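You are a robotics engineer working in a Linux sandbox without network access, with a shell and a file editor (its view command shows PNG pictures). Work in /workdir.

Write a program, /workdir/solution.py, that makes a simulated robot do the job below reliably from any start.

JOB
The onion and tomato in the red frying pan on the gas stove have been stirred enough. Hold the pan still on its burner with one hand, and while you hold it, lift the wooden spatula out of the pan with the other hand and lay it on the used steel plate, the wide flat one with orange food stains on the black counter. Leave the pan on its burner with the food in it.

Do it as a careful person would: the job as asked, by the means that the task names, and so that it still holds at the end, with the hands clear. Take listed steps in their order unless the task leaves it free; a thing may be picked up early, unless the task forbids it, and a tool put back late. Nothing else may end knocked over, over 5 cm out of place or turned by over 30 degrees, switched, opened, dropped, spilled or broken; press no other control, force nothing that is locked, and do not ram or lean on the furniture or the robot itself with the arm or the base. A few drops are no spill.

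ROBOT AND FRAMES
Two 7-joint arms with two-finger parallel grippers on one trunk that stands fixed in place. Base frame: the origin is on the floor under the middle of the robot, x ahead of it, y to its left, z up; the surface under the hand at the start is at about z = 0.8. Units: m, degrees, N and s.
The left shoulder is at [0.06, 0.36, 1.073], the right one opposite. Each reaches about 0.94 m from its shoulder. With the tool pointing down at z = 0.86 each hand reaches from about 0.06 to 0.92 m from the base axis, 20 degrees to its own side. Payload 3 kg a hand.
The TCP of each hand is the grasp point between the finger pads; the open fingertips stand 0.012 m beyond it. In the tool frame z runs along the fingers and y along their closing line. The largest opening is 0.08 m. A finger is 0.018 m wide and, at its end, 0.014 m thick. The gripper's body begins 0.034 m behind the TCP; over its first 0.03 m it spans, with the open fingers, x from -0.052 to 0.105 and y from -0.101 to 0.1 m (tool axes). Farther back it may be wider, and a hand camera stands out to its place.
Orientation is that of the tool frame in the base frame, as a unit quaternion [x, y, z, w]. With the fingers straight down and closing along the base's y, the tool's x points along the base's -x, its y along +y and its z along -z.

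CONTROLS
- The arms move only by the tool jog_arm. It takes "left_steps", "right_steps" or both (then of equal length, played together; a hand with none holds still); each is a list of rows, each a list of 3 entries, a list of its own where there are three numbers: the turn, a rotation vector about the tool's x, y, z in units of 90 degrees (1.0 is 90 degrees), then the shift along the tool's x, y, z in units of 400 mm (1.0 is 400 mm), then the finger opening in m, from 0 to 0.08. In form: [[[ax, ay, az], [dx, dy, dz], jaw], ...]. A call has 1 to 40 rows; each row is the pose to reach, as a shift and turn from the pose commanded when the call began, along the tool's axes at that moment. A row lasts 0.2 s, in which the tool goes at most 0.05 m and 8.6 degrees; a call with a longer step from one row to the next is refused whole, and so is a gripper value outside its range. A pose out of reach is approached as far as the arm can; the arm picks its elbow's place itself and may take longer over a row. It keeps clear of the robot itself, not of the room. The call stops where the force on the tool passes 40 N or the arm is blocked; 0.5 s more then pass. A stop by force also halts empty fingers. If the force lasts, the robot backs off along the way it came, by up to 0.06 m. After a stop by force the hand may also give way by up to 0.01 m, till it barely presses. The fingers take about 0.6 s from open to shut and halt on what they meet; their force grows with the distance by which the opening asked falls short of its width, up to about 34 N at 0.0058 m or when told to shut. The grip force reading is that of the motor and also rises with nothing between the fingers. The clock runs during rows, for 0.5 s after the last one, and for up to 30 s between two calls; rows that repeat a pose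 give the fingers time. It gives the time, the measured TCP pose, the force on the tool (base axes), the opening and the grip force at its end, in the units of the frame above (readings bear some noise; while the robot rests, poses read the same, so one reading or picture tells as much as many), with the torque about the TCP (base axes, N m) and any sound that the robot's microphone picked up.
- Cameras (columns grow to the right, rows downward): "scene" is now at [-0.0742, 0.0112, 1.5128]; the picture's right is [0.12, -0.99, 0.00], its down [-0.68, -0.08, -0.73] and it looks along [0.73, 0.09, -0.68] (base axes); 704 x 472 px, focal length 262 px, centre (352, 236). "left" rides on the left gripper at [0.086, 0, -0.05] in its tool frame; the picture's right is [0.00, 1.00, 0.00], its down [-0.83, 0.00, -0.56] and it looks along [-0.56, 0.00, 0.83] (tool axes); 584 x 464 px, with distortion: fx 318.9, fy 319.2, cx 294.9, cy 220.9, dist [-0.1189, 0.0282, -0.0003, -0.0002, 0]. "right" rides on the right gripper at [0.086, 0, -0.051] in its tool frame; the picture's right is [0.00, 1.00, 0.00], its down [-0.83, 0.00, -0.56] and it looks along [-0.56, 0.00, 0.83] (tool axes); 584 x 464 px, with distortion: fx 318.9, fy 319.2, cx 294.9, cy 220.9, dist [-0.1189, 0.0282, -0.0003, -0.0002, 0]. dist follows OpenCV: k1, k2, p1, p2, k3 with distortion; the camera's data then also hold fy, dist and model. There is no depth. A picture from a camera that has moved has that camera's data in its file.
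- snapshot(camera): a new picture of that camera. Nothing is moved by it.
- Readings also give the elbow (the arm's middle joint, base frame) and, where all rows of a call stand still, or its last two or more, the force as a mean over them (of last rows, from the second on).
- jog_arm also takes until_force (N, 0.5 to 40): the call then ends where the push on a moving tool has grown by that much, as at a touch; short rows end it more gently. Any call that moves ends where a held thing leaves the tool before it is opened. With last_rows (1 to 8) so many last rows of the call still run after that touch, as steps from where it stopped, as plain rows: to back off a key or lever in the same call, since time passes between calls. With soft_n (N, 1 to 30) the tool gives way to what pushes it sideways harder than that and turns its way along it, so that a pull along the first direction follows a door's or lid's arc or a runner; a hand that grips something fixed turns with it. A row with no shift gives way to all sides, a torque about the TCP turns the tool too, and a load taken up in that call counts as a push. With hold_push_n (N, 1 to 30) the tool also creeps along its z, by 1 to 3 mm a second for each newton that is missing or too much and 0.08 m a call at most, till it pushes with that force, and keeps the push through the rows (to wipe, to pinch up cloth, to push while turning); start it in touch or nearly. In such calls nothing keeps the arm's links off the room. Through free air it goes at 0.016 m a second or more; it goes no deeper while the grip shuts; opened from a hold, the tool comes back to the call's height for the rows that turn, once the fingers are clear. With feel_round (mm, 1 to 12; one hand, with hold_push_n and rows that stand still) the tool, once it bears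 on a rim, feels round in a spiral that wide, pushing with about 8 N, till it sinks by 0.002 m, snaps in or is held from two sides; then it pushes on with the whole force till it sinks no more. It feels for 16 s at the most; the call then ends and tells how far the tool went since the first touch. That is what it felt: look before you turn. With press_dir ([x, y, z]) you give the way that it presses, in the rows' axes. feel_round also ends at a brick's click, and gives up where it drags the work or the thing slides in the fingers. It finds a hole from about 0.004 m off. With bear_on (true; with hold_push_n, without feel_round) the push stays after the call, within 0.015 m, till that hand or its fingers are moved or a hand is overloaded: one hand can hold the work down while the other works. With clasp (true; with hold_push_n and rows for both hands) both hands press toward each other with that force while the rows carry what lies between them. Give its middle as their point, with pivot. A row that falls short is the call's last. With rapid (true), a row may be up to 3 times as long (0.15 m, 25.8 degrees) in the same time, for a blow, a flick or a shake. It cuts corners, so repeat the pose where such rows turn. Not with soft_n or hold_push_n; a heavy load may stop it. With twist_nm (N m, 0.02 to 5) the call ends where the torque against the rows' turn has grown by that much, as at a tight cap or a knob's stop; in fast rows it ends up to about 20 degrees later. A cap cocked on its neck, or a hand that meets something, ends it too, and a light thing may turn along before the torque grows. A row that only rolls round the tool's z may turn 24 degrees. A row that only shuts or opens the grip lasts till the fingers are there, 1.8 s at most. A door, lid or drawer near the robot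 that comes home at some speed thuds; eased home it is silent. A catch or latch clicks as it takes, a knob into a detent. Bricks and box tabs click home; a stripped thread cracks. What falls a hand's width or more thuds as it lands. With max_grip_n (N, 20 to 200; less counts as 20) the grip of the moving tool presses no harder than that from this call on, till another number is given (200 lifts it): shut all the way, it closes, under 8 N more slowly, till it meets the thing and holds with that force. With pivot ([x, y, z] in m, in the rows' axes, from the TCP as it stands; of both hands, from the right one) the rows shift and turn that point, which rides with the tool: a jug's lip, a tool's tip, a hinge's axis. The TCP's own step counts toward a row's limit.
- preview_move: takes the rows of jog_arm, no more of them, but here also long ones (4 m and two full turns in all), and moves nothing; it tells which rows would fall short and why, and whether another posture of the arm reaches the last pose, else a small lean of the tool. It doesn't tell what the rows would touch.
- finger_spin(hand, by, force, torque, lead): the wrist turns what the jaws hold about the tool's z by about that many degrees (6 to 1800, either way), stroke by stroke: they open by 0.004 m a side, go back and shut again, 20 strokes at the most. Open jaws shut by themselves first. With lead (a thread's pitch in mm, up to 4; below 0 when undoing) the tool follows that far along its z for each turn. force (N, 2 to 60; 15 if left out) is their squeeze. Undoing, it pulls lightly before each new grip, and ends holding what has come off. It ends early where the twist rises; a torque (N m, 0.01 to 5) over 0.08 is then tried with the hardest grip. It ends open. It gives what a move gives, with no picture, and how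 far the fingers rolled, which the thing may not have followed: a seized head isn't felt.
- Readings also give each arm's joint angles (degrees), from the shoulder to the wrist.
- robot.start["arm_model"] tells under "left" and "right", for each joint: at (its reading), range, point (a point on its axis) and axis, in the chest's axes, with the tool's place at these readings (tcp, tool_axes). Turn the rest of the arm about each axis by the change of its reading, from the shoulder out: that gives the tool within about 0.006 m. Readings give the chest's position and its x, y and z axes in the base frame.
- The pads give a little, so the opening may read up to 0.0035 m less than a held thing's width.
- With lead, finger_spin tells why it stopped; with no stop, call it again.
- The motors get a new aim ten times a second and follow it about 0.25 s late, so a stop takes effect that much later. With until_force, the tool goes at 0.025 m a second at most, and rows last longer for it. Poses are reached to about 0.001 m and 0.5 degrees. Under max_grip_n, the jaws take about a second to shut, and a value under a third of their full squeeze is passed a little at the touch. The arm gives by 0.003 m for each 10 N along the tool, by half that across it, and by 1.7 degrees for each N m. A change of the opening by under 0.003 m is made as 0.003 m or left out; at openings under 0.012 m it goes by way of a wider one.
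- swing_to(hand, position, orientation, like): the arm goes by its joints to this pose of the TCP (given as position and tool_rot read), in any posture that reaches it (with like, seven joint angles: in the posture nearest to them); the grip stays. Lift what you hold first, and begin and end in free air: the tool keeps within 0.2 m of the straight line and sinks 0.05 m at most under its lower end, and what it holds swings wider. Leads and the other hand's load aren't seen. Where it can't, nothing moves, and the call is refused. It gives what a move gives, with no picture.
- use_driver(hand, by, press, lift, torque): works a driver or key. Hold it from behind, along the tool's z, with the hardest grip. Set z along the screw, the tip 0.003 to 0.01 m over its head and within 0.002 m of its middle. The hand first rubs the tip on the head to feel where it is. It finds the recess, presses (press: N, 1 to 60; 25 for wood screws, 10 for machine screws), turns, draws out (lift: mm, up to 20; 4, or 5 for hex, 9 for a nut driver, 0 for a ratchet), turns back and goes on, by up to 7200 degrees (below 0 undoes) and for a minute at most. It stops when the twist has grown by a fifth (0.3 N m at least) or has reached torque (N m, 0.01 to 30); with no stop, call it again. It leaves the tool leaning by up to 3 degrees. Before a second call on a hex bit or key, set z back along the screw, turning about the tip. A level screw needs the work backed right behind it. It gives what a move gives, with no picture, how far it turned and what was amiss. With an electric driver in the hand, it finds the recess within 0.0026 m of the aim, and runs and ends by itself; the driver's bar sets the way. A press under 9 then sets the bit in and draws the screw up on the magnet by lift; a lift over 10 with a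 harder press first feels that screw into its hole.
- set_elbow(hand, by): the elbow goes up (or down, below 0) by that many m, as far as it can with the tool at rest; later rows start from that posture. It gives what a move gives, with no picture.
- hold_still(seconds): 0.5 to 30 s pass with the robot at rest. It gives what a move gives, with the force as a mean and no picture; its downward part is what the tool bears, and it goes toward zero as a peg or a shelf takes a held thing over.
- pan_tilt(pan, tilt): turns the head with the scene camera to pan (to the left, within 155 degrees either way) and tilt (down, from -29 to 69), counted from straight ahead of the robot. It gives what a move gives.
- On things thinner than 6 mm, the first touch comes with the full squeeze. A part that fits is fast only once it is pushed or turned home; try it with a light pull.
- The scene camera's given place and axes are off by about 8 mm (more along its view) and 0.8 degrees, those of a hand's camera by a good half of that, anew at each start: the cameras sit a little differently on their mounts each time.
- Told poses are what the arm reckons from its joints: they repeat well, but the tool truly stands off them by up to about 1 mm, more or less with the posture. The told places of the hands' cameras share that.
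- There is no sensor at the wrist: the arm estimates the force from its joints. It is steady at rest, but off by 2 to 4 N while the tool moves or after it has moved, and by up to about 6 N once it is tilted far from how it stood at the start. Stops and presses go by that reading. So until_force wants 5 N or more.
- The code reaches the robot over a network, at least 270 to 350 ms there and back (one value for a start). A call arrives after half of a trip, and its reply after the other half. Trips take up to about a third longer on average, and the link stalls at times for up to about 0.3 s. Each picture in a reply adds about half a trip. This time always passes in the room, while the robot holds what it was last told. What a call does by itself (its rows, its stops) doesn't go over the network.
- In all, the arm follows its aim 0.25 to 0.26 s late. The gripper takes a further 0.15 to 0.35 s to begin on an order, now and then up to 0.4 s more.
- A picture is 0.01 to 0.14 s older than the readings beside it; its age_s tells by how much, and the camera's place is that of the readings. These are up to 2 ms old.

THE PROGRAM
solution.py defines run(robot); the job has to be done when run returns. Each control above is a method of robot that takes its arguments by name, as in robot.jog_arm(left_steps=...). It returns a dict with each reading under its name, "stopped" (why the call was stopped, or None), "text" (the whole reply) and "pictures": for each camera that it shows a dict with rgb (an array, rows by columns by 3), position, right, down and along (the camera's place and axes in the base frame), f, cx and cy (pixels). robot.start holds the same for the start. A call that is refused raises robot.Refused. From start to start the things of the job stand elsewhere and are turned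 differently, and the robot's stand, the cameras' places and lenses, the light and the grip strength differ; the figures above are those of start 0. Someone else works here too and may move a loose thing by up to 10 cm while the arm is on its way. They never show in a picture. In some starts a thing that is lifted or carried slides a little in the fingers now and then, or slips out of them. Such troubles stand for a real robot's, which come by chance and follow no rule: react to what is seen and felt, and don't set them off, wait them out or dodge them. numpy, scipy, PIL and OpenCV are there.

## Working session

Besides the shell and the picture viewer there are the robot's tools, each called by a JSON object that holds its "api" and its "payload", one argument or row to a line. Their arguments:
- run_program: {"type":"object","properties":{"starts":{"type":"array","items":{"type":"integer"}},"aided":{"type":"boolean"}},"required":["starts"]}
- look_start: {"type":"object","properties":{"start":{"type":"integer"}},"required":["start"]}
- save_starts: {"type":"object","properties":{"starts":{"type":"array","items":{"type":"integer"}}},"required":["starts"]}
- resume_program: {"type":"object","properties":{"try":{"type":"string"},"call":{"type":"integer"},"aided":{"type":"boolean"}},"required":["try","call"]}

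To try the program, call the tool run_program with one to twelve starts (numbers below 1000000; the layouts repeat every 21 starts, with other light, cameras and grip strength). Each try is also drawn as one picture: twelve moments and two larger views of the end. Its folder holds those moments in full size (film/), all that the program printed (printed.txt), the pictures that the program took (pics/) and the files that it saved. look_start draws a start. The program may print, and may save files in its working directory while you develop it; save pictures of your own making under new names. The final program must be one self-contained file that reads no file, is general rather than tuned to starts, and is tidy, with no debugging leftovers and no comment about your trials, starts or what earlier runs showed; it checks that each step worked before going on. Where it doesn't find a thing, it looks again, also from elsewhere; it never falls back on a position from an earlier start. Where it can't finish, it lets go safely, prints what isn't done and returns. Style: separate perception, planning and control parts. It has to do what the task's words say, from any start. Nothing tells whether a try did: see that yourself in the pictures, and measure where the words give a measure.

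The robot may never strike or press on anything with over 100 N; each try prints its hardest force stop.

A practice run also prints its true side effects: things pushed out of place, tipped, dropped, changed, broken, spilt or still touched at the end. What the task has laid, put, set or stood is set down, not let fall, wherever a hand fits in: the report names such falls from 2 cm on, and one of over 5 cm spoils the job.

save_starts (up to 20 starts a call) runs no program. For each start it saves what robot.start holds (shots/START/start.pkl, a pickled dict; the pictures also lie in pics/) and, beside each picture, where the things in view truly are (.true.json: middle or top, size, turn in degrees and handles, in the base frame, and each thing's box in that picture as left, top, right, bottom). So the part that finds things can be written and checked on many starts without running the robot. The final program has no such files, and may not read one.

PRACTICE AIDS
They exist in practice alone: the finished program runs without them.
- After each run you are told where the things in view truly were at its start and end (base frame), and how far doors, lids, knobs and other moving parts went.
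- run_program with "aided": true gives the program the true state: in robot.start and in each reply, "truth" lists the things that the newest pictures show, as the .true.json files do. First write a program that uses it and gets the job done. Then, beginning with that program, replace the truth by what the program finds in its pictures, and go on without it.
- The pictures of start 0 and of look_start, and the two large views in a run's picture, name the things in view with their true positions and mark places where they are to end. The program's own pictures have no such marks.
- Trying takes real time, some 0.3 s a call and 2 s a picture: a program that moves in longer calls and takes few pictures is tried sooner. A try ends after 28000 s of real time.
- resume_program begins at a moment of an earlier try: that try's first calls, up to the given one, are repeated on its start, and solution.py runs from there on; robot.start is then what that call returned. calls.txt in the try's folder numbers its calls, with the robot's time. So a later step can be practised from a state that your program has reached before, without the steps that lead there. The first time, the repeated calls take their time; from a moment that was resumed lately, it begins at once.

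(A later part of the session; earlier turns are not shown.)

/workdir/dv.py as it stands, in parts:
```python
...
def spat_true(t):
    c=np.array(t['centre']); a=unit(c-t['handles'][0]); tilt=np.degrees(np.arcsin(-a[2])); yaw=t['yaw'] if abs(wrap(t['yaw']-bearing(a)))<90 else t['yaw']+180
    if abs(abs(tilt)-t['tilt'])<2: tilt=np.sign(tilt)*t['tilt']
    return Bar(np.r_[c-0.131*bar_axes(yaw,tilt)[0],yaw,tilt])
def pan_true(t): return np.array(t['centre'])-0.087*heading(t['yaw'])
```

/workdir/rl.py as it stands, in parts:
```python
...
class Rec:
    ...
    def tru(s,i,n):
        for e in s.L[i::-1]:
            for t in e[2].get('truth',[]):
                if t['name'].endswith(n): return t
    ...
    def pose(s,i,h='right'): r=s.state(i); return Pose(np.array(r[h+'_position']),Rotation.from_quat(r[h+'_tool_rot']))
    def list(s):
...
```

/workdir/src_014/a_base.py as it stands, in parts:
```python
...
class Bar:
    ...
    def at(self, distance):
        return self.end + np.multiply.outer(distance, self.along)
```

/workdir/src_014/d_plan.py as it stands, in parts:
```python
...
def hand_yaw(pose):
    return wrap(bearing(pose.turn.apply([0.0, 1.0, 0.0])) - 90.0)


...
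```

{"api": "run_program", "payload": {
  "starts": [110,113,114,116,119,121,123,214,201,23],
  "aided": true
}}

```text
start 110: the program ran to its end; ended at 109 s after 59 calls; force stops 0; side effects: spatula was dropped, not set down; wooden spatula was let fall 21 cm into its place; picture: runs/014_start110/film.png
truly, at the start (base frame, m): red frying pan middle [0.749, 0.046, 0.978], turned 155.0 degrees; wooden spatula middle [0.724, -0.011, 0.995], turned 39.0 degrees; used steel plate middle [0.444, 0.118, 0.811], turned 77.0 degrees; steel pot lid middle [0.824, -0.357, 1.074], turned -90.0 degrees; small steel bowl middle [0.721, -0.116, 0.933], turned -90.0 degrees; black cooking pot middle [0.824, -0.357, 1.002], turned -20.0 degrees; right burner knob middle [0.657, -0.344, 0.868], turned to 0.0 degrees (shut 0.0, open 180.0); pan support middle [0.826, -0.34, 0.932], turned -90.0 degrees; left burner knob middle [0.657, 0.0, 0.868], turned to 0.0 degrees (shut 0.0, open 180.0)
truly, at the end (base frame, m): red frying pan middle [0.749, 0.045, 0.978], turned 155.0 degrees; wooden spatula middle [0.644, -0.052, 0.804], turned 98.0 degrees; used steel plate middle [0.444, 0.118, 0.811], turned 77.0 degrees; right burner knob middle [0.657, -0.344, 0.868], turned to 0.0 degrees (shut 0.0, open 180.0); small steel bowl middle [0.721, -0.116, 0.933], turned -90.0 degrees; left burner knob middle [0.657, 0.0, 0.868], turned to 0.1 degrees (shut 0.0, open 180.0); sponge middle [0.56, -0.55, 0.816]; pan support middle [0.826, 0.004, 0.932], turned -90.0 degrees; pan support middle [0.826, -0.34, 0.932], turned -90.0 degrees; black cooking pot middle [0.824, -0.357, 1.002], turned -20.0 degrees; steel pot lid middle [0.824, -0.357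, 1.074], turned -90.0 degrees; serving spoon middle [0.38, -0.6, 0.811], turned -90.0 degrees; chilli middle [0.73, 0.35, 0.816], turned -20.0 degrees
truly, parts that move: right burner knob turns from 0 (shut) to 180 (open) degrees: 0 at the start, 0 to 0 on the way, 0 at the end; left burner knob turns from 0 (shut) to 180 (open) degrees: 0 at the start, 0 to 0.1 on the way, 0.1 at the end
drop at 0.15
Trying again to lay the spatula on the plate: forced drop
Trying again to lay the spatula on the plate: the spatula lay where the hand could not take it
Trying again to lay the spatula on the plate: the spatula lay where the hand could not take it
Trying again to lay the spatula on the plate: the spatula lay where the hand could not take it
Trying again to lay the spatula on the plate: the spatula lay where the hand could not take it
Trying again to lay the spatula on the plate: the spatula lay where the hand could not take it
Not done: lay the spatula on the plate, take the hands away (the spatula lay where the hand could not take it).

start 113: the program ran to its end; ended at 145 s after 75 calls; force stops 0; side effects: spatula was dropped, not set down; wooden spatula was let fall 14 cm into its place; picture: runs/014_start113/film.png
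truly, at the start (base frame, m): red frying pan middle [0.799, 0.046, 0.978], turned 155.0 degrees; wooden spatula middle [0.774, -0.011, 0.995], turned 39.0 degrees; used steel plate middle [0.529, -0.199, 0.811], turned 117.0 degrees; steel pot lid middle [0.874, -0.357, 1.074], turned -90.0 degrees; right burner knob middle [0.707, -0.344, 0.868], turned to 0.0 degrees (shut 0.0, open 180.0); black cooking pot middle [0.874, -0.357, 1.002], turned -20.0 degrees; brass burner cap middle [0.876, -0.34, 0.933], turned -90.0 degrees; pan support middle [0.876, -0.34, 0.932], turned -90.0 degrees; small steel bowl middle [0.771, -0.116, 0.933], turned -90.0 degrees; sponge middle [0.61, -0.55, 0.816]; left burner knob middle [0.707, 0.0, 0.868], turned to 0.0 degrees (shut 0.0, open 180.0); green plastic basin middle [0.785, -0.625, 0.856], turned -90.0 degrees
truly, at the end (base frame, m): red frying pan middle [0.799, 0.046, 0.978], turned 155.0 degrees; wooden spatula middle [0.702, -0.07, 0.804], turned 96.0 degrees; used steel plate middle [0.529, -0.199, 0.811], turned 117.0 degrees; right burner knob middle [0.707, -0.344, 0.868], turned to 0.0 degrees (shut 0.0, open 180.0); small steel bowl middle [0.771, -0.116, 0.933], turned -90.0 degrees; left burner knob middle [0.707, 0.0, 0.868], turned to 1.7 degrees (shut 0.0, open 180.0); sponge middle [0.61, -0.55, 0.816]; pan support middle [0.876, 0.004, 0.932], turned -90.0 degrees; pan support middle [0.876, -0.34, 0.932], turned -90.0 degrees; black cooking pot middle [0.874, -0.357, 1.002], turned -20.0 degrees; steel pot lid middle [0.874, -0.357, 1.074], turned -90.0 degrees; serving spoon middle [0.43, -0.6, 0.811], turned -90.0 degrees; chilli middle [0.78, 0.35, 0.816], turned -20.0 degrees
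truly, parts that move: right burner knob turns from 0 (shut) to 180 (open) degrees: 0 at the start, 0 to 0 on the way, 0 at the end; left burner knob turns from 0 (shut) to 180 (open) degrees: 0 at the start, 0 to 1.8 on the way, 1.7 at the end
drop at 0.0
Trying again to lay the spatula on the plate: forced drop
Trying again to lay the spatula on the plate: the spatula lay where the hand could not take it
Trying again to lay the spatula on the plate: the spatula lay where the hand could not take it
Trying again to lay the spatula on the plate: the spatula lay where the hand could not take it
Trying again to lay the spatula on the plate: the spatula lay where the hand could not take it
Trying again to lay the spatula on the plate: the spatula is no longer where it was
Not done: lay the spatula on the plate, take the hands away (the spatula lay where the hand could not take it).

start 114: the program ran to its end; ended at 99 s after 54 calls; force stops 0; side effects: none; picture: runs/014_start114/film.png
truly, at the start (base frame, m): red frying pan middle [0.749, 0.046, 0.978], turned 155.0 degrees; wooden spatula middle [0.724, -0.011, 0.995], turned 39.0 degrees; used steel plate middle [0.39, 0.08, 0.811], turned -127.0 degrees; small steel bowl middle [0.721, -0.116, 0.933], turned -90.0 degrees; chilli middle [0.73, 0.35, 0.816], turned -20.0 degrees; left burner knob middle [0.657, 0.0, 0.868], turned to 0.0 degrees (shut 0.0, open 180.0); chilli middle [0.745, 0.385, 0.816], turned -14.0 degrees; pan support middle [0.826, 0.004, 0.932], turned -90.0 degrees; yellow chopping board middle [0.8, 0.324, 0.804], turned -102.0 degrees; steel pot lid middle [0.824, -0.357, 1.074], turned -90.0 degrees; right burner knob middle [0.657, -0.344, 0.868],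 turned to 0.0 degrees (shut 0.0, open 180.0); black cooking pot middle [0.824, -0.357, 1.002], turned -20.0 degrees; garlic bulb middle [0.88, 0.375, 0.83], turned -90.0 degrees
truly, at the end (base frame, m): red frying pan middle [0.748, 0.046, 0.978], turned 155.0 degrees; wooden spatula middle [0.369, 0.045, 0.817], turned 60.0 degrees; used steel plate middle [0.39, 0.08, 0.811], turned -127.0 degrees; left burner knob middle [0.657, 0.0, 0.868], turned to 0.0 degrees (shut 0.0, open 180.0); small steel bowl middle [0.721, -0.116, 0.933], turned -90.0 degrees; pan support middle [0.826, 0.004, 0.932], turned -90.0 degrees; right burner knob middle [0.657, -0.344, 0.868], turned to 0.0 degrees (shut 0.0, open 180.0); steel pot lid middle [0.824, -0.357, 1.074], turned -90.0 degrees; black cooking pot middle [0.824, -0.357, 1.002], turned -20.0 degrees; chilli middle [0.73, 0.35, 0.816], turned -20.0 degrees
truly, parts that move: left burner knob turns from 0 (shut) to 180 (open) degrees: 0 at the start, 0 to 0 on the way, 0 at the end; right burner knob turns from 0 (shut) to 180 (open) degrees: 0 at the start, 0 to 0 on the way, 0 at the end; right vessel cupboard door turns from 0 (shut) to 108 (open) degrees: 0 at the start, 0 to 0 on the way, 0 at the end
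drop at 0.1
Trying again to lay the spatula on the plate: forced drop
The spatula lies on the plate and the pan stands on its burner.

start 116: the program ran to its end; ended at 98 s after 53 calls; force stops 0; side effects: none; picture: runs/014_start116/film.png
truly, at the start (base frame, m): red frying pan middle [0.799, 0.146, 0.978], turned 155.0 degrees; wooden spatula middle [0.774, 0.089, 0.995], turned 39.0 degrees; used steel plate middle [0.526, -0.18, 0.811], turned 161.0 degrees; right burner knob middle [0.707, -0.244, 0.868], turned to 0.0 degrees (shut 0.0, open 180.0); steel pot lid middle [0.874, -0.257, 1.074], turned -90.0 degrees; black cooking pot middle [0.874, -0.257, 1.002], turned -20.0 degrees; small steel bowl middle [0.771, -0.016, 0.933], turned -90.0 degrees; brass burner cap middle [0.876, -0.24, 0.933], turned -90.0 degrees; pan support middle [0.876, -0.24, 0.932], turned -90.0 degrees; sponge middle [0.61, -0.45, 0.816]; left burner knob middle [0.707, 0.1, 0.868], turned to 0.0 degrees (shut 0.0, open 180.0)
truly, at the end (base frame, m): red frying pan middle [0.799, 0.147, 0.978], turned 156.0 degrees; wooden spatula middle [0.544, -0.263, 0.819], turned 60.0 degrees; used steel plate middle [0.564, -0.228, 0.811], turned 161.0 degrees; left burner knob middle [0.707, 0.1, 0.868], turned to 0.3 degrees (shut 0.0, open 180.0); small steel bowl middle [0.771, -0.016, 0.933], turned -90.0 degrees; pan support middle [0.876, 0.104, 0.932], turned -90.0 degrees; right burner knob middle [0.707, -0.244, 0.868], turned to 0.0 degrees (shut 0.0, open 180.0); steel pot lid middle [0.874, -0.257, 1.074], turned -90.0 degrees; black cooking pot middle [0.874, -0.257, 1.002], turned -20.0 degrees; chilli middle [0.78, 0.45, 0.816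], turned -20.0 degrees
truly, parts that move: right burner knob turns from 0 (shut) to 180 (open) degrees: 0 at the start, 0 to 0 on the way, 0 at the end; left burner knob turns from 0 (shut) to 180 (open) degrees: 0 at the start, 0 to 0.3 on the way, 0.3 at the end
drop at 0.0
Trying again to lay the spatula on the plate: forced drop
The spatula lies on the plate and the pan stands on its burner.

start 119: the program ran to its end; ended at 120 s after 59 calls; force stops 0; side effects: spatula was dropped, not set down; wooden spatula was let fall 26 cm into its place; picture: runs/014_start119/film.png
truly, at the start (base frame, m): red frying pan middle [0.799, 0.096, 0.978], turned 155.0 degrees; wooden spatula middle [0.774, 0.039, 0.995], turned 39.0 degrees; used steel plate middle [0.441, -0.088, 0.811], turned -103.0 degrees; steel pot lid middle [0.874, -0.307, 1.074], turned -90.0 degrees; small steel bowl middle [0.771, -0.066, 0.933], turned -90.0 degrees; black cooking pot middle [0.874, -0.307, 1.002], turned -20.0 degrees; right burner knob middle [0.707, -0.294, 0.868], turned to 0.0 degrees (shut 0.0, open 180.0); brass burner cap middle [0.876, -0.29, 0.933], turned -90.0 degrees; pan support middle [0.876, -0.29, 0.932], turned -90.0 degrees; left burner knob middle [0.707, 0.05, 0.868], turned to 0.0 degrees (shut 0.0, open 180.0)
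truly, at the end (base frame, m): red frying pan middle [0.799, 0.097, 0.978], turned 155.0 degrees; wooden spatula middle [0.682, 0.035, 0.804], turned 103.0 degrees; used steel plate middle [0.441, -0.088, 0.811], turned -103.0 degrees; right burner knob middle [0.707, -0.294, 0.868], turned to 0.0 degrees (shut 0.0, open 180.0); small steel bowl middle [0.771, -0.066, 0.933], turned -90.0 degrees; left burner knob middle [0.707, 0.05, 0.868], turned to 0.0 degrees (shut 0.0, open 180.0); sponge middle [0.61, -0.5, 0.816]; pan support middle [0.876, 0.054, 0.932], turned -90.0 degrees; pan support middle [0.876, -0.29, 0.932], turned -90.0 degrees; black cooking pot middle [0.874, -0.307, 1.002], turned -20.0 degrees; steel pot lid middle [0.874, -0.307, 1.074], turned -90.0 degrees; serving spoon middle [0.43, -0.55, 0.811], turned -90.0 degrees; chilli middle [0.78, 0.4, 0.816], turned -20.0 degrees
truly, parts that move: right burner knob turns from 0 (shut) to 180 (open) degrees: 0 at the start, 0 to 0 on the way, 0 at the end; left burner knob turns from 0 (shut) to 180 (open) degrees: 0 at the start, 0 to 0 on the way, 0 at the end
drop at 0.3
Trying again to lay the spatula on the plate: forced drop
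Trying again to lay the spatula on the plate: the spatula lay where the hand could not take it
Trying again to lay the spatula on the plate: the spatula lay where the hand could not take it
Trying again to lay the spatula on the plate: the spatula lay where the hand could not take it
Trying again to lay the spatula on the plate: the spatula lay where the hand could not take it
Trying again to lay the spatula on the plate: the spatula lay where the hand could not take it
Not done: lay the spatula on the plate, take the hands away (the spatula lay where the hand could not take it).

start 121: the program ran to its end; ended at 121 s after 63 calls; force stops 0; side effects: none; picture: runs/014_start121/film.png
truly, at the start (base frame, m): red frying pan middle [0.749, 0.046, 0.978], turned 155.0 degrees; wooden spatula middle [0.724, -0.011, 0.995], turned 39.0 degrees; used steel plate middle [0.36, 0.049, 0.811], turned 180.0 degrees; steel pot lid middle [0.824, -0.357, 1.074], turned -90.0 degrees; black cooking pot middle [0.824, -0.357, 1.002], turned -20.0 degrees; right burner knob middle [0.657, -0.344, 0.868], turned to 0.0 degrees (shut 0.0, open 180.0); small steel bowl middle [0.721, -0.116, 0.933], turned -90.0 degrees; pan support middle [0.826, -0.34, 0.932], turned -90.0 degrees; chilli middle [0.73, 0.35, 0.816], turned -20.0 degrees; chilli middle [0.745, 0.385, 0.816], turned -14.0 degrees; lid middle [0.93, 0.58, 1.067], turned -80.0 degrees; yellow chopping board middle [0.8, 0.324, 0.804], turned -102.0 degrees
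truly, at the end (base frame, m): red frying pan middle [0.748, 0.046, 0.978], turned 155.0 degrees; wooden spatula middle [0.339, 0.015, 0.817], turned 59.0 degrees; used steel plate middle [0.36, 0.049, 0.811], turned 180.0 degrees; left burner knob middle [0.657, 0.0, 0.868], turned to 0.1 degrees (shut 0.0, open 180.0); small steel bowl middle [0.721, -0.116, 0.933], turned -90.0 degrees; pan support middle [0.826, 0.004, 0.932], turned -90.0 degrees; right burner knob middle [0.657, -0.344, 0.868], turned to 0.0 degrees (shut 0.0, open 180.0); steel pot lid middle [0.824, -0.357, 1.074], turned -90.0 degrees; black cooking pot middle [0.824, -0.357, 1.002], turned -20.0 degrees; chilli middle [0.73, 0.35, 0.816], turned -20.0 degrees
truly, parts that move: right burner knob turns from 0 (shut) to 180 (open) degrees: 0 at the start, 0 to 0 on the way, 0 at the end; left burner knob turns from 0 (shut) to 180 (open) degrees: 0 at the start, 0 to 0.1 on the way, 0.1 at the end; right vessel cupboard door turns from 0 (shut) to 108 (open) degrees: 0 at the start, 0 to 0 on the way, 0 at the end
drop at 0.2
Trying again to lay the spatula on the plate: forced drop
  [33] t=65.3 stopped in row 22 (right hand): the force on the tool changed by as much as was asked; the commanded pose now lies on the row's line, as far along as the tool got
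Trying again to lay the spatula on the plate: the spatula lay where the hand could not take it
The spatula lies on the plate and the pan stands on its burner.

start 123: the program ran to its end; ended at 108 s after 56 calls; force stops 0; side effects: none; picture: runs/014_start123/film.png
truly, at the start (base frame, m): red frying pan middle [0.799, 0.096, 0.978], turned 155.0 degrees; wooden spatula middle [0.774, 0.039, 0.995], turned 39.0 degrees; used steel plate middle [0.543, -0.016, 0.811], turned -41.0 degrees; steel pot lid middle [0.874, -0.307, 1.074], turned -90.0 degrees; black cooking pot middle [0.874, -0.307, 1.002], turned -20.0 degrees; right burner knob middle [0.707, -0.294, 0.868], turned to 0.0 degrees (shut 0.0, open 180.0); left burner knob middle [0.707, 0.05, 0.868], turned to 0.0 degrees (shut 0.0, open 180.0); pan support middle [0.876, -0.29, 0.932], turned -90.0 degrees; small steel bowl middle [0.771, -0.066, 0.933], turned -90.0 degrees; pan support middle [0.876, 0.054, 0.932], turned -90.0 degrees; chilli middle [0.78, 0.4, 0.816], turned -20.0 degrees; chilli middle [0.795, 0.435, 0.816], turned -14.0 degrees; yellow chopping board middle [0.85, 0.374, 0.804], turned -102.0 degrees
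truly, at the end (base frame, m): red frying pan middle [0.799, 0.095, 0.978], turned 155.0 degrees; wooden spatula middle [0.524, -0.048, 0.817], turned 60.0 degrees; used steel plate middle [0.543, -0.016, 0.811], turned -41.0 degrees; left burner knob middle [0.707, 0.05, 0.868], turned to 0.0 degrees (shut 0.0, open 180.0); small steel bowl middle [0.771, -0.066, 0.933], turned -90.0 degrees; pan support middle [0.876, 0.054, 0.932], turned -90.0 degrees; right burner knob middle [0.707, -0.294, 0.868], turned to 0.0 degrees (shut 0.0, open 180.0); steel pot lid middle [0.874, -0.307, 1.074], turned -90.0 degrees; black cooking pot middle [0.874, -0.307, 1.002], turned -20.0 degrees; chilli middle [0.78, 0.4, 0.816], turned -20.0 degrees
truly, parts that move: right burner knob turns from 0 (shut) to 180 (open) degrees: 0 at the start, 0 to 0 on the way, 0 at the end; left burner knob turns from 0 (shut) to 180 (open) degrees: 0 at the start, 0 to 0 on the way, 0 at the end; right vessel cupboard door turns from 0 (shut) to 108 (open) degrees: 0 at the start, 0 to 0 on the way, 0 at the end
drop at 0.15
Trying again to lay the spatula on the plate: forced drop
Trying again to lay the spatula on the plate: the spatula is no longer where it was
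The spatula lies on the plate and the pan stands on its burner.

start 214: the program ran to its end; ended at 193 s after 103 calls; force stops 1, the hardest at 43 N; side effects: none; picture: runs/014_start214/film.png
truly, at the start (base frame, m): red frying pan middle [0.799, 0.146, 0.978], turned 155.0 degrees; wooden spatula middle [0.774, 0.089, 0.995], turned 39.0 degrees; used steel plate middle [0.42, 0.101, 0.811], turned -155.0 degrees; steel pot lid middle [0.874, -0.257, 1.074], turned -90.0 degrees; black cooking pot middle [0.874, -0.257, 1.002], turned -20.0 degrees; small steel bowl middle [0.771, -0.016, 0.933], turned -90.0 degrees; right burner knob middle [0.707, -0.244, 0.868], turned to 0.0 degrees (shut 0.0, open 180.0); brass burner cap middle [0.876, -0.24, 0.933], turned -90.0 degrees; pan support middle [0.876, -0.24, 0.932], turned -90.0 degrees; left burner knob middle [0.707, 0.1, 0.868], turned to 0.0 degrees (shut 0.0, open 180.0)
truly, at the end (base frame, m): red frying pan middle [0.797, 0.145, 0.978], turned 155.0 degrees; wooden spatula middle [0.401, 0.066, 0.83], turned 60.0 degrees; used steel plate middle [0.42, 0.101, 0.811], turned -155.0 degrees; left burner knob middle [0.707, 0.1, 0.868], turned to 0.1 degrees (shut 0.0, open 180.0); small steel bowl middle [0.771, -0.016, 0.933], turned -90.0 degrees; pan support middle [0.876, 0.104, 0.932], turned -90.0 degrees; right burner knob middle [0.707, -0.244, 0.868], turned to 0.0 degrees (shut 0.0, open 180.0); steel pot lid middle [0.874, -0.257, 1.074], turned -90.0 degrees; black cooking pot middle [0.874, -0.257, 1.002], turned -20.0 degrees; chilli middle [0.78, 0.45, 0.816], turned -20.0 degrees
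truly, parts that move: right burner knob turns from 0 (shut) to 180 (open) degrees: 0 at the start, 0 to 0 on the way, 0 at the end; left burner knob turns from 0 (shut) to 180 (open) degrees: 0 at the start, 0 to 0.1 on the way, 0.1 at the end; right vessel cupboard door turns from 0 (shut) to 108 (open) degrees: 0 at the start, 0 to 0 on the way, 0 at the end
drop at 0.1
  [19] t=37.1 stopped in row 9 (right hand): the held thing left the tool; the commanded pose is now the measured one
Trying again to lay the spatula on the plate: stopped in row 9 (right hand): the held thing left the tool; the commanded pose is now the measured one
Trying again to lay the spatula on the plate: the right hand fell short of its aim
  [56] t=101.2 stopped in row 1 (right hand): the force on the tool passed its limit at 43 N (the readings are from after the stop); the commanded pose is now the measured one
  [57] t=102.8 stopped in row 5 (right hand): the held thing left the tool; the commanded pose is now the measured one
Trying again to lay the spatula on the plate: stopped in row 5 (right hand): the held thing left the tool; the commanded pose is now the measured one
  [84] t=156.2 stopped in row 13 (right hand): the force on the tool changed by as much as was asked; the commanded pose now lies on the row's line, as far along as the tool got
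The spatula lies on the plate and the pan stands on its burner.

start 201: the program ran to its end; ended at 92 s after 51 calls; force stops 0; side effects: none; picture: runs/014_start201/film.png
truly, at the start (base frame, m): red frying pan middle [0.699, 0.096, 0.978], turned 155.0 degrees; wooden spatula middle [0.674, 0.039, 0.995], turned 39.0 degrees; used steel plate middle [0.412, -0.225, 0.811], turned -85.0 degrees; steel pot lid middle [0.774, -0.307, 1.074], turned -90.0 degrees; left burner knob middle [0.607, 0.05, 0.868], turned to 0.0 degrees (shut 0.0, open 180.0); small steel bowl middle [0.671, -0.066, 0.933], turned -90.0 degrees; black cooking pot middle [0.774, -0.307, 1.002], turned -20.0 degrees; right burner knob middle [0.607, -0.294, 0.868], turned to 0.0 degrees (shut 0.0, open 180.0); pan support middle [0.776, 0.054, 0.932], turned -90.0 degrees; brass burner cap middle [0.776, -0.29, 0.933], turned -90.0 degrees; pan support middle [0.776, -0.29, 0.932], turned -90.0 degrees
truly, at the end (base frame, m): red frying pan middle [0.698, 0.096, 0.978], turned 155.0 degrees; wooden spatula middle [0.392, -0.261, 0.819], turned 60.0 degrees; used steel plate middle [0.412, -0.225, 0.811], turned -85.0 degrees; left burner knob middle [0.607, 0.05, 0.868], turned to 0.0 degrees (shut 0.0, open 180.0); small steel bowl middle [0.671, -0.066, 0.933], turned -90.0 degrees; pan support middle [0.776, 0.054, 0.932], turned -90.0 degrees; right burner knob middle [0.607, -0.294, 0.868], turned to 0.0 degrees (shut 0.0, open 180.0); steel pot lid middle [0.774, -0.307, 1.074], turned -90.0 degrees; black cooking pot middle [0.774, -0.307, 1.002], turned -20.0 degrees; chilli middle [0.68, 0.4, 0.816], turned -20.0 degrees
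truly, parts that move: left burner knob turns from 0 (shut) to 180 (open) degrees: 0 at the start, 0 to 0 on the way, 0 at the end; right burner knob turns from 0 (shut) to 180 (open) degrees: 0 at the start, 0 to 0 on the way, 0 at the end
drop at 0.12
Trying again to lay the spatula on the plate: forced drop
The spatula lies on the plate and the pan stands on its burner.

start 23: the program ran to its end; ended at 134 s after 52 calls; force stops 0; side effects: spatula was dropped, not set down; picture: runs/014_start23/film.png
truly, at the start (base frame, m): red frying pan middle [0.749, 0.096, 0.978], turned 155.0 degrees; wooden spatula middle [0.724, 0.039, 0.995], turned 39.0 degrees; used steel plate middle [0.39, -0.233, 0.811], turned 15.0 degrees; right burner knob middle [0.657, -0.294, 0.868], turned to 0.0 degrees (shut 0.0, open 180.0); steel pot lid middle [0.824, -0.307, 1.074], turned -90.0 degrees; small steel bowl middle [0.721, -0.066, 0.933], turned -90.0 degrees; black cooking pot middle [0.824, -0.307, 1.002], turned -20.0 degrees; brass burner cap middle [0.826, -0.29, 0.933], turned -90.0 degrees; pan support middle [0.826, -0.29, 0.932], turned -90.0 degrees; left burner knob middle [0.657, 0.05, 0.868], turned to 0.0 degrees (shut 0.0, open 180.0)
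truly, at the end (base frame, m): red frying pan middle [0.748, 0.095, 0.978], turned 155.0 degrees; wooden spatula middle [0.473, 0.086, 0.804], turned -163.0 degrees; used steel plate middle [0.39, -0.233, 0.811], turned 15.0 degrees; right burner knob middle [0.657, -0.294, 0.868], turned to 0.0 degrees (shut 0.0, open 180.0); small steel bowl middle [0.721, -0.066, 0.933], turned -90.0 degrees; left burner knob middle [0.657, 0.05, 0.868], turned to 0.0 degrees (shut 0.0, open 180.0); sponge middle [0.56, -0.5, 0.816]; pan support middle [0.826, 0.054, 0.932], turned -90.0 degrees; pan support middle [0.826, -0.29, 0.932], turned -90.0 degrees; black cooking pot middle [0.824, -0.307, 1.002], turned -20.0 degrees; steel pot lid middle [0.824, -0.307, 1.074], turned -90.0 degrees; serving spoon middle [0.38, -0.55, 0.811], turned -90.0 degrees; chilli middle [0.73, 0.4, 0.816], turned -20.0 degrees
truly, parts that move: right burner knob turns from 0 (shut) to 180 (open) degrees: 0 at the start, 0 to 0 on the way, 0 at the end; left burner knob turns from 0 (shut) to 180 (open) degrees: 0 at the start, 0 to 0 on the way, 0 at the end
drop at 0.12
Trying again to lay the spatula on the plate: forced drop
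Trying again to lay the spatula on the plate: the spatula is no longer where it was
Trying again to lay the spatula on the plate: the spatula is no longer where it was
Trying again to lay the spatula on the plate: the spatula is no longer where it was
Trying again to lay the spatula on the plate: the spatula is no longer where it was
Trying again to lay the spatula on the plate: the spatula is no longer where it was
Not done: lay the spatula on the plate, take the hands away (the spatula is no longer where it was).
```

```bash
cd /workdir && cp good_012.py solution.py && grep -c shim solution.py; diff -rq src src_014; python -c "
from rl import *
r=Rec('014_start214'); r.list()" | sed -n 15,104p
```

```text
0
15    snap right (array([ 0.678,  0.011,  1.038, 39.   , 19.   ]), array([ 0.002, -0.003,  0.06 , 18.931]))
16 28.4 right 4 [0.6984, 0.0273, 1.0549] 39 0.0441 0.0 [-1.3, 0.2, 1.5]  
17 32.5 right 16 [0.6979, 0.0277, 1.0245] 39 0.0441 0.1 [-0.3, 0.4, 1.3] 7.0 
18 34.5 right 3 [0.6979, 0.0276, 1.0244] 39 0.0199 23.8 [-0.4, 0.9, 1.1]  
19 37.1 right 17 [0.7141, 0.0249, 1.0585] 28 0.0 13.0 [-2.7, 2.3, 1.3]  stopped in row 9 (right hand): the held thing left the tool;
20 39.0 right 3 [0.7142, 0.0249, 1.0583] 27 0.0439 0.2 [-2.9, 2.2, 1.1]  
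21 40.5 right 3 [0.7144, 0.0243, 1.108] 27 0.0439 0.0 [-1.9, 0.9, -0.9]  
22 42.8 right 6 [0.7083, -0.0511, 1.1709] 45 0.0439 0.0 [-0.8, 1.1, 0.2]  
23    snap right (array([ 0.673,  0.016,  1.029, 39.   , 15.   ]), array([-0.051, -0.075,  0.133, 14.969]))
24 45.4 right 1 [0.7237, -0.0517, 1.1705] 41 0.08 0.0 [-0.4, 0.8, 1.3]  
25    snap right (array([ 0.673,  0.016,  1.029, 39.   , 15.   ]), array([-0.04 , -0.085,  0.136, 15.046]))
26    preview_move every row is in reach
27 48.2 right 4 [0.6944, 0.0312, 1.0785] 41 0.08 0.1 [-1.3, -0.2, 0.9]  
28    snap right (array([ 0.673,  0.016,  1.029, 39.   , 15.   ]), array([ 0.012, -0.002,  0.055, 15.01 ]))
29 50.5 right 3 [0.6939, 0.0326, 1.0469] 40 0.0439 0.1 [-0.4, 0.7, 0.2]  
30 54.4 right 15 [0.6943, 0.0325, 1.0177] 40 0.0439 0.1 [-0.5, 1.3, 0.1] 7.0 
31 56.3 right 3 [0.6944, 0.0325, 1.018] 40 0.0199 24.2 [-0.4, 1.2, 0.1]  
32 60.6 right 17 [0.7153, 0.0224, 1.0777] 40 0.0196 24.2 [-0.9, 1.0, -0.6]  
33    preview_move every row is in reach
34 62.5 right 3 [0.7013, 0.0196, 1.1463] 40 0.0196 24.1 [-1.3, 0.3, -0.3]  
35 64.5 right 3 [0.7012, 0.0197, 1.1466] 40 0.0395 0.1 [-1.6, 0.2, 0.0]  
36 66.4 right 3 [0.7012, 0.0197, 1.1466] 40 0.0 18.5 [-1.6, 0.2, -0.1]  
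37 68.5 right 3 [0.7012, 0.0197, 1.1466] 40 0.0435 0.1 [-1.6, 0.2, -0.1]  
38 69.7 right 3 [0.6995, 0.0191, 1.1627] 40 0.0435 0.0 [-2.0, 0.7, 0.7]  
39 71.4 right 2 [0.7082, -0.052, 1.1698] 45 0.0435 0.1 [-0.7, 1.7, 0.4]  
40    snap right (array([ 0.576, -0.072,  0.81 , 70.   , -3.582]), array([ 0.086, -0.117,  0.355, -3.965]))
41 73.9 right 3 [0.6283, -0.0006, 1.1706] 25 0.0435 0.0 [-0.5, 1.4, 0.8]  
42    snap right (array([ 0.576, -0.072,  0.81 , 70.   , -3.582]), array([ 0.107, -0.025,  0.355, -5.025]))
43 77.1 right 6 [0.5182, -0.142, 1.1702] 65 0.0435 0.1 [0.1, 1.1, -0.1]  
44    snap right (array([ 0.576, -0.072,  0.81 , 70.   , -3.582]), array([-0.063,  0.031,  0.365, -3.524]))
45 80.7 right 8 [0.3989, -0.0403, 1.1698] 10 0.0435 0.2 [-0.5, 0.6, 0.1]  
46    snap right (array([ 0.576, -0.072,  0.81 , 70.   , -3.582]), array([-0.008,  0.177,  0.361, -7.668]))
47 84.2 right 8 [0.4595, -0.3115, 1.1692] 65 0.0435 0.0 [-0.5, 1.5, 1.3]  
48    snap right (array([ 0.576, -0.072,  0.81 , 70.   , -3.582]), array([ -0.242,   0.028,   0.375, -13.389]))
49 90.6 right 9 [0.5036, -0.045, 0.9534] 70 0.0796 0.1 [-1.4, 0.9, 0.5]  
50    snap right (array([ 0.576, -0.072,  0.81 , 70.   , -3.582]), array([ 0.009,  0.077,  0.143, -4.06 ]))
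51    preview_move every row is in reach
52 93.2 right 3 [0.5868, -0.0424, 0.8769] 70 0.0796 0.0 [-1.0, 0.5, 0.9]  
53    snap right (array([ 0.576, -0.072,  0.81 , 70.   , -3.582]), array([ 0.035,  0.   ,  0.065, -3.3  ]))
54 95.6 right 3 [0.5877, -0.0433, 0.8463] 69 0.0435 0.0 [-0.2, 1.2, 0.5]  
55 99.7 right 16 [0.5875, -0.0431, 0.8161] 70 0.0435 0.1 [-0.2, 0.8, 0.7] 7.0 
56 101.2 right 3 [0.5873, -0.0431, 0.8166] 70 0.008 23.7 [-0.8, 1.3, 2.1]  stopped in row 1 (right hand): the force on the tool passed 
57 102.8 right 10 [0.587, -0.043, 0.8694] 70 0.0 18.6 [-0.4, 1.7, 0.9]  stopped in row 5 (right hand): the held thing left the tool;
58 104.8 right 3 [0.5868, -0.043, 0.8693] 70 0.0437 0.0 [-0.9, 1.1, 1.0]  
59 106.4 right 3 [0.5864, -0.0429, 0.9197] 70 0.0437 0.0 [-0.4, 0.0, -0.1]  
60 110.8 right 17 [0.7074, -0.0517, 1.1712] 45 0.0437 0.0 [-1.4, 0.8, 1.8]  
61    snap right (array([ 0.576, -0.074,  0.81 , 70.   , -3.582]), array([ 0.088, -0.116,  0.357, -4.132]))
62 113.3 right 3 [0.6289, -0.0022, 1.1679] 25 0.0437 0.1 [-1.3, 0.4, -0.7]  
63    snap right (array([ 0.576, -0.074,  0.81 , 70.   , -3.582]), array([ 0.108, -0.025,  0.352, -4.725]))
64 116.7 right 6 [0.5185, -0.1406, 1.1709] 65 0.0437 0.1 [-0.2, 0.3, -0.5]  
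65    snap right (array([ 0.576, -0.074,  0.81 , 70.   , -3.582]), array([-0.06 ,  0.031,  0.366, -3.454]))
66 120.2 right 8 [0.3983, -0.041, 1.17] 10 0.0437 0.0 [-2.0, 0.9, -0.5]  
67    snap right (array([ 0.576, -0.074,  0.81 , 70.   , -3.582]), array([-0.007,  0.178,  0.361, -7.931]))
68 124.4 right 8 [0.4602, -0.3103, 1.1684] 65 0.0437 0.1 [-1.4, 1.3, 0.5]  
69    snap right (array([ 0.576, -0.074,  0.81 , 70.   , -3.582]), array([ -0.239,   0.028,   0.374, -13.327]))
70 131.6 right 9 [0.5006, -0.0473, 0.9532] 70 0.0796 0.0 [-1.4, 1.0, 0.3]  
71    snap right (array([ 0.576, -0.074,  0.81 , 70.   , -3.582]), array([ 0.008,  0.08 ,  0.143, -3.741]))
72    preview_move every row is in reach
73 134.3 right 3 [0.5876, -0.0454, 0.8768] 70 0.0796 0.0 [-1.2, 1.7, 0.6]  
74    snap right (array([ 0.576, -0.074,  0.81 , 70.   , -3.582]), array([ 0.035, -0.001,  0.065, -3.516]))
75 136.6 right 3 [0.5873, -0.0443, 0.8449] 70 0.0437 0.1 [-0.6, 0.6, 0.3]  
76 140.5 right 15 [0.5876, -0.0454, 0.8162] 70 0.0437 0.1 [-0.7, -0.2, 0.3] 7.0 
77 142.6 right 3 [0.5875, -0.0455, 0.816] 70 0.0086 23.9 [-1.0, -0.3, 0.3]  
78 146.4 right 11 [0.5875, -0.0434, 0.9348] 70 0.0086 23.9 [-0.5, 0.9, -0.4]  
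79    preview_move every row is in reach
80 149.6 right 9 [0.3377, -0.026, 0.9352] 60 0.0086 23.8 [-0.4, -0.2, -0.3]  
81    snap right (array([ 0.323, -0.052,  0.934, 60.   ,  4.433]), array([ 0.03 ,  0.   ,  0.003, -2.723]))
82 151.9 right 4 [0.3506, -0.0201, 0.8576] 60 0.0086 24.7 [-0.6, 0.5, 0.1]  
83    snap right (array([ 0.335, -0.047,  0.855, 60.   ,  3.597]), array([ 0.031, -0.   ,  0.004, -3.559]))
84 156.2 right 15 [0.3504, -0.0208, 0.8363] 60 0.0086 24.1 [-1.8, 0.1, 1.9] 7.0 stopped in row 13 (right hand): the force on the tool change
85 157.3 right 1 [0.3502, -0.0208, 0.8372] 60 0.0086 23.7 [-1.5, 0.1, 0.8]  
86 159.2 right 3 [0.3503, -0.0208, 0.8372] 60 0.0445 0.0 [-1.5, 0.0, 1.1]  
87 160.7 right 3 [0.3508, -0.0211, 0.8873] 60 0.0445 0.0 [-0.8, 0.9, 0.1]  
88 162.2 right 3 [0.3607, -0.003, 0.9878] 60 0.0445 0.0 [-1.3, 1.6, 0.2]  
89    snap right (array([ 0.336, -0.047,  0.832, 60.   ,  0.9  ]), array([0.049, 0.   , 0.157, 0.687]))
90 166.2 right 10 [0.7079, -0.0527, 1.1702] 45 0.0445 0.0 [-0.7, 0.7, 0.6]  
91    snap right (array([ 0.336, -0.047,  0.832, 60.   ,  0.9  ]), array([ 0.176, -0.325,  0.341,  1.054]))
92 168.9 right 3 [0.6281, -0.0001, 1.1688] 25 0.0445 0.0 [-0.9, 1.3, 0.5]  
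93    snap right (array([ 0.336, -0.047,  0.832, 60.   ,  0.9  ]), array([ 0.182, -0.23 ,  0.34 ,  0.988]))
94 172.2 right 6 [0.5182, -0.1412, 1.1696] 65 0.0445 0.1 [0.2, 0.5, 1.0]  
95    snap right (array([ 0.336, -0.047,  0.832, 60.   ,  0.9  ]), array([ 0.005, -0.205,  0.338,  0.957]))
96 175.7 right 8 [0.3984, -0.0419, 1.1701] 10 0.0445 0.1 [-0.2, 0.8, 1.7]  
97    snap right (array([ 0.336, -0.047,  0.832, 60.   ,  0.9  ]), array([ 0.031, -0.052,  0.339,  1.305]))
98 179.3 right 8 [0.4594, -0.3106, 1.1708] 65 0.0445 0.0 [-0.4, 1.2, 0.1]  
99    snap right (array([ 0.336, -0.047,  0.832, 60.   ,  0.9  ]), array([-0.171, -0.239,  0.336, -8.905]))
100 187.5 right 4 [0.4988, -0.162, 1.1696] 65 0.0445 0.0 [0.2, 1.3, 0.4]  
101 190.0 left 3 [0.6394, 0.2205, 0.9994] -25 0.08 0.1 [0.1, 0.7, -1.9]  
102 192.4 left 7 [0.6077, 0.2362, 1.1498] -25 0.08 0.0 [-0.7, 0.7, 0.7]  
103    snap left (array([ 0.336, -0.047,  0.832, 60.   ,  0.9  ]), array([-0.023, -0.199,  0.337,  0.593]))
```

```bash
cd /workdir && python -c "
from rl import *
for n in (110,113,114,116,119,121,123,201,23):
    r=Rec('014_start%d'%n); i=[i for i in r.snaps if i>24][0]; pan=pan_true(r.tru(3,'pan')); b=spat_true(r.tru(i+6 if n==23 else i,'spatula'))
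    print(n,'released at',r.pose(22).place-pan*[1,1,0],round(hand_yaw(r.pose(22))),'landed end',b.end-pan*[1,1,0],'tip',b.at(0.262)-pan*[1,1,0],round(b.yaw),round(b.dip))
r=Rec('014_start23'); r.list()" | sed -e '10,28d'
```

```text
110 released at [-0.248 -0.162  1.091] 48 landed end [-0.166 -0.191  0.804] tip [-0.202  0.068  0.804] 98 0
113 released at [-0.182 -0.105  1.091] 41 landed end [-0.213 -0.084  0.8  ] tip [-0.129  0.055  1.006] 59 -52
114 released at [-0.204 -0.125  1.092] 44 landed end [-0.257 -0.127  0.804] tip [-0.51  -0.195  0.804] -165 0
116 released at [-0.181 -0.107  1.091] 41 landed end [-0.283 -0.171  0.804] tip [-0.242  0.088  0.804] 81 0
119 released at [-0.27  -0.178  1.086] 50 landed end [-0.166 -0.152  0.804] tip [-0.225  0.103  0.804] 103 0
121 released at [-0.249 -0.161  1.094] 47 landed end [-0.202 -0.204  0.804] tip [-0.266  0.05   0.804] 104 0
123 released at [-0.205 -0.125  1.09 ] 43 landed end [-0.19  -0.06   0.826] tip [-0.44   0.017  0.822] 163 1
201 released at [-0.205 -0.126  1.093] 46 landed end [-0.247 -0.027  0.804] tip [-0.459  0.127  0.804] 144 0
23 released at [-0.206 -0.123  1.091] 46 landed end [-0.23   0.065  0.804] tip [-0.48  -0.012  0.804] -163 0
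20    preview_move right hand would fall short: row 2, 3 (row 2: joint 2, 4 at its end (1 is at the shoulder); short by
21    preview_move every row is in reach
22 40.8 right 2 [0.6223, -0.0637, 1.0907] 46 0.0197 22.1 [-0.9, 0.2, -0.8]  
23 42.7 right 3 [0.6223, -0.0637, 1.0907] 46 0.0397 0.0 [-0.9, 0.2, -0.5]  
24 44.5 right 3 [0.6222, -0.0637, 1.0907] 46 0.0 17.3 [-0.9, 0.2, -0.5]  
25 46.4 right 3 [0.6222, -0.0637, 1.0907] 46 0.044 0.1 [-0.7, 0.1, -0.5]  
26 47.8 right 3 [0.6222, -0.0634, 1.1404] 46 0.044 0.1 [0.3, 0.5, -0.2]  
27 49.1 right 2 [0.6586, -0.1007, 1.1696] 45 0.044 0.0 [0.2, 1.3, 0.6]  
28    snap right (array([   0.598,    0.124,    0.804, -163.   ,   -0.   ]), array([  0.008,   0.233,   0.366, 179.742]))
29 56.4 right 27 [0.4487, -0.2123, 0.9387] -162 0.0799 0.1 [-0.2, -0.8, 0.5]  
30    snap right (array([   0.598,    0.124,    0.804, -163.   ,   -0.   ]), array([ 0.241,  0.278,  0.135, -0.097]))
31 63.6 right 24 [0.5791, -0.0513, 1.1706] 24 0.0799 0.1 [-0.7, -0.2, 0.1]  
32    snap right (array([   0.598,    0.124,    0.804, -163.   ,   -0.   ]), array([  0.07 ,   0.162,   0.367, 179.894]))
33 70.1 right 23 [0.4495, -0.2117, 0.947] -163 0.0799 0.0 [-0.8, 1.0, 0.2]  
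34    snap right (array([   0.598,    0.124,    0.804, -163.   ,   -0.   ]), array([ 0.241,  0.278,  0.143, -0.033]))
35 76.0 right 18 [0.4673, -0.19, 1.1702] 65 0.0799 0.1 [0.3, 0.6, -1.0]  
36    snap right (array([   0.598,    0.124,    0.804, -163.   ,   -0.   ]), array([   0.217,    0.262,    0.366, -179.746]))
37 81.4 right 18 [0.448, -0.2116, 0.9396] -163 0.0799 0.1 [-0.2, 0.7, 1.3]  
38    snap right (array([   0.598,    0.124,    0.804, -163.   ,   -0.   ]), array([0.242, 0.277, 0.136, 0.277]))
39 90.2 right 33 [0.3479, -0.0915, 1.1698] 10 0.0799 0.0 [0.0, 0.6, 1.2]  
40    snap right (array([   0.598,    0.124,    0.804, -163.   ,   -0.   ]), array([   0.303,    0.133,    0.366, -179.838]))
41 98.5 right 33 [0.4476, -0.211, 0.9414] -162 0.0799 0.1 [-0.7, 1.7, 0.3]  
42    snap right (array([   0.598,    0.124,    0.804, -163.   ,   -0.   ]), array([0.242, 0.277, 0.137, 0.13 ]))
43 104.6 right 18 [0.4082, -0.3615, 1.1692] 65 0.0799 0.1 [-0.3, 1.2, -0.2]  
44    snap right (array([   0.598,    0.124,    0.804, -163.   ,   -0.   ]), array([  0.324,   0.409,   0.365, 170.099]))
45 110.0 right 18 [0.4474, -0.21, 0.9605] -168 0.0799 0.1 [-0.7, -0.5, 0.9]  
46    snap right (array([   0.598,    0.124,    0.804, -163.   ,   -0.   ]), array([0.242, 0.276, 0.156, 0.135]))
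47 119.6 right 32 [0.6576, -0.1032, 1.1722] 45 0.0799 0.1 [-0.3, 0.6, 0.4]  
48    snap right (array([   0.598,    0.124,    0.804, -163.   ,   -0.   ]), array([   0.01 ,    0.235,    0.368, -179.767]))
49 127.5 right 27 [0.4482, -0.2112, 0.9369] -163 0.0799 0.0 [-0.2, 1.0, 1.4]  
50    snap right (array([   0.598,    0.124,    0.804, -163.   ,   -0.   ]), array([ 0.242,  0.277,  0.133, -0.097]))
51 131.2 left 3 [0.5912, 0.1699, 1.0005] -25 0.0799 0.1 [-2.0, 0.6, 0.8]  
52 133.4 left 7 [0.5593, 0.1852, 1.1522] -25 0.0799 0.1 [1.1, 0.3, 0.5]  
```

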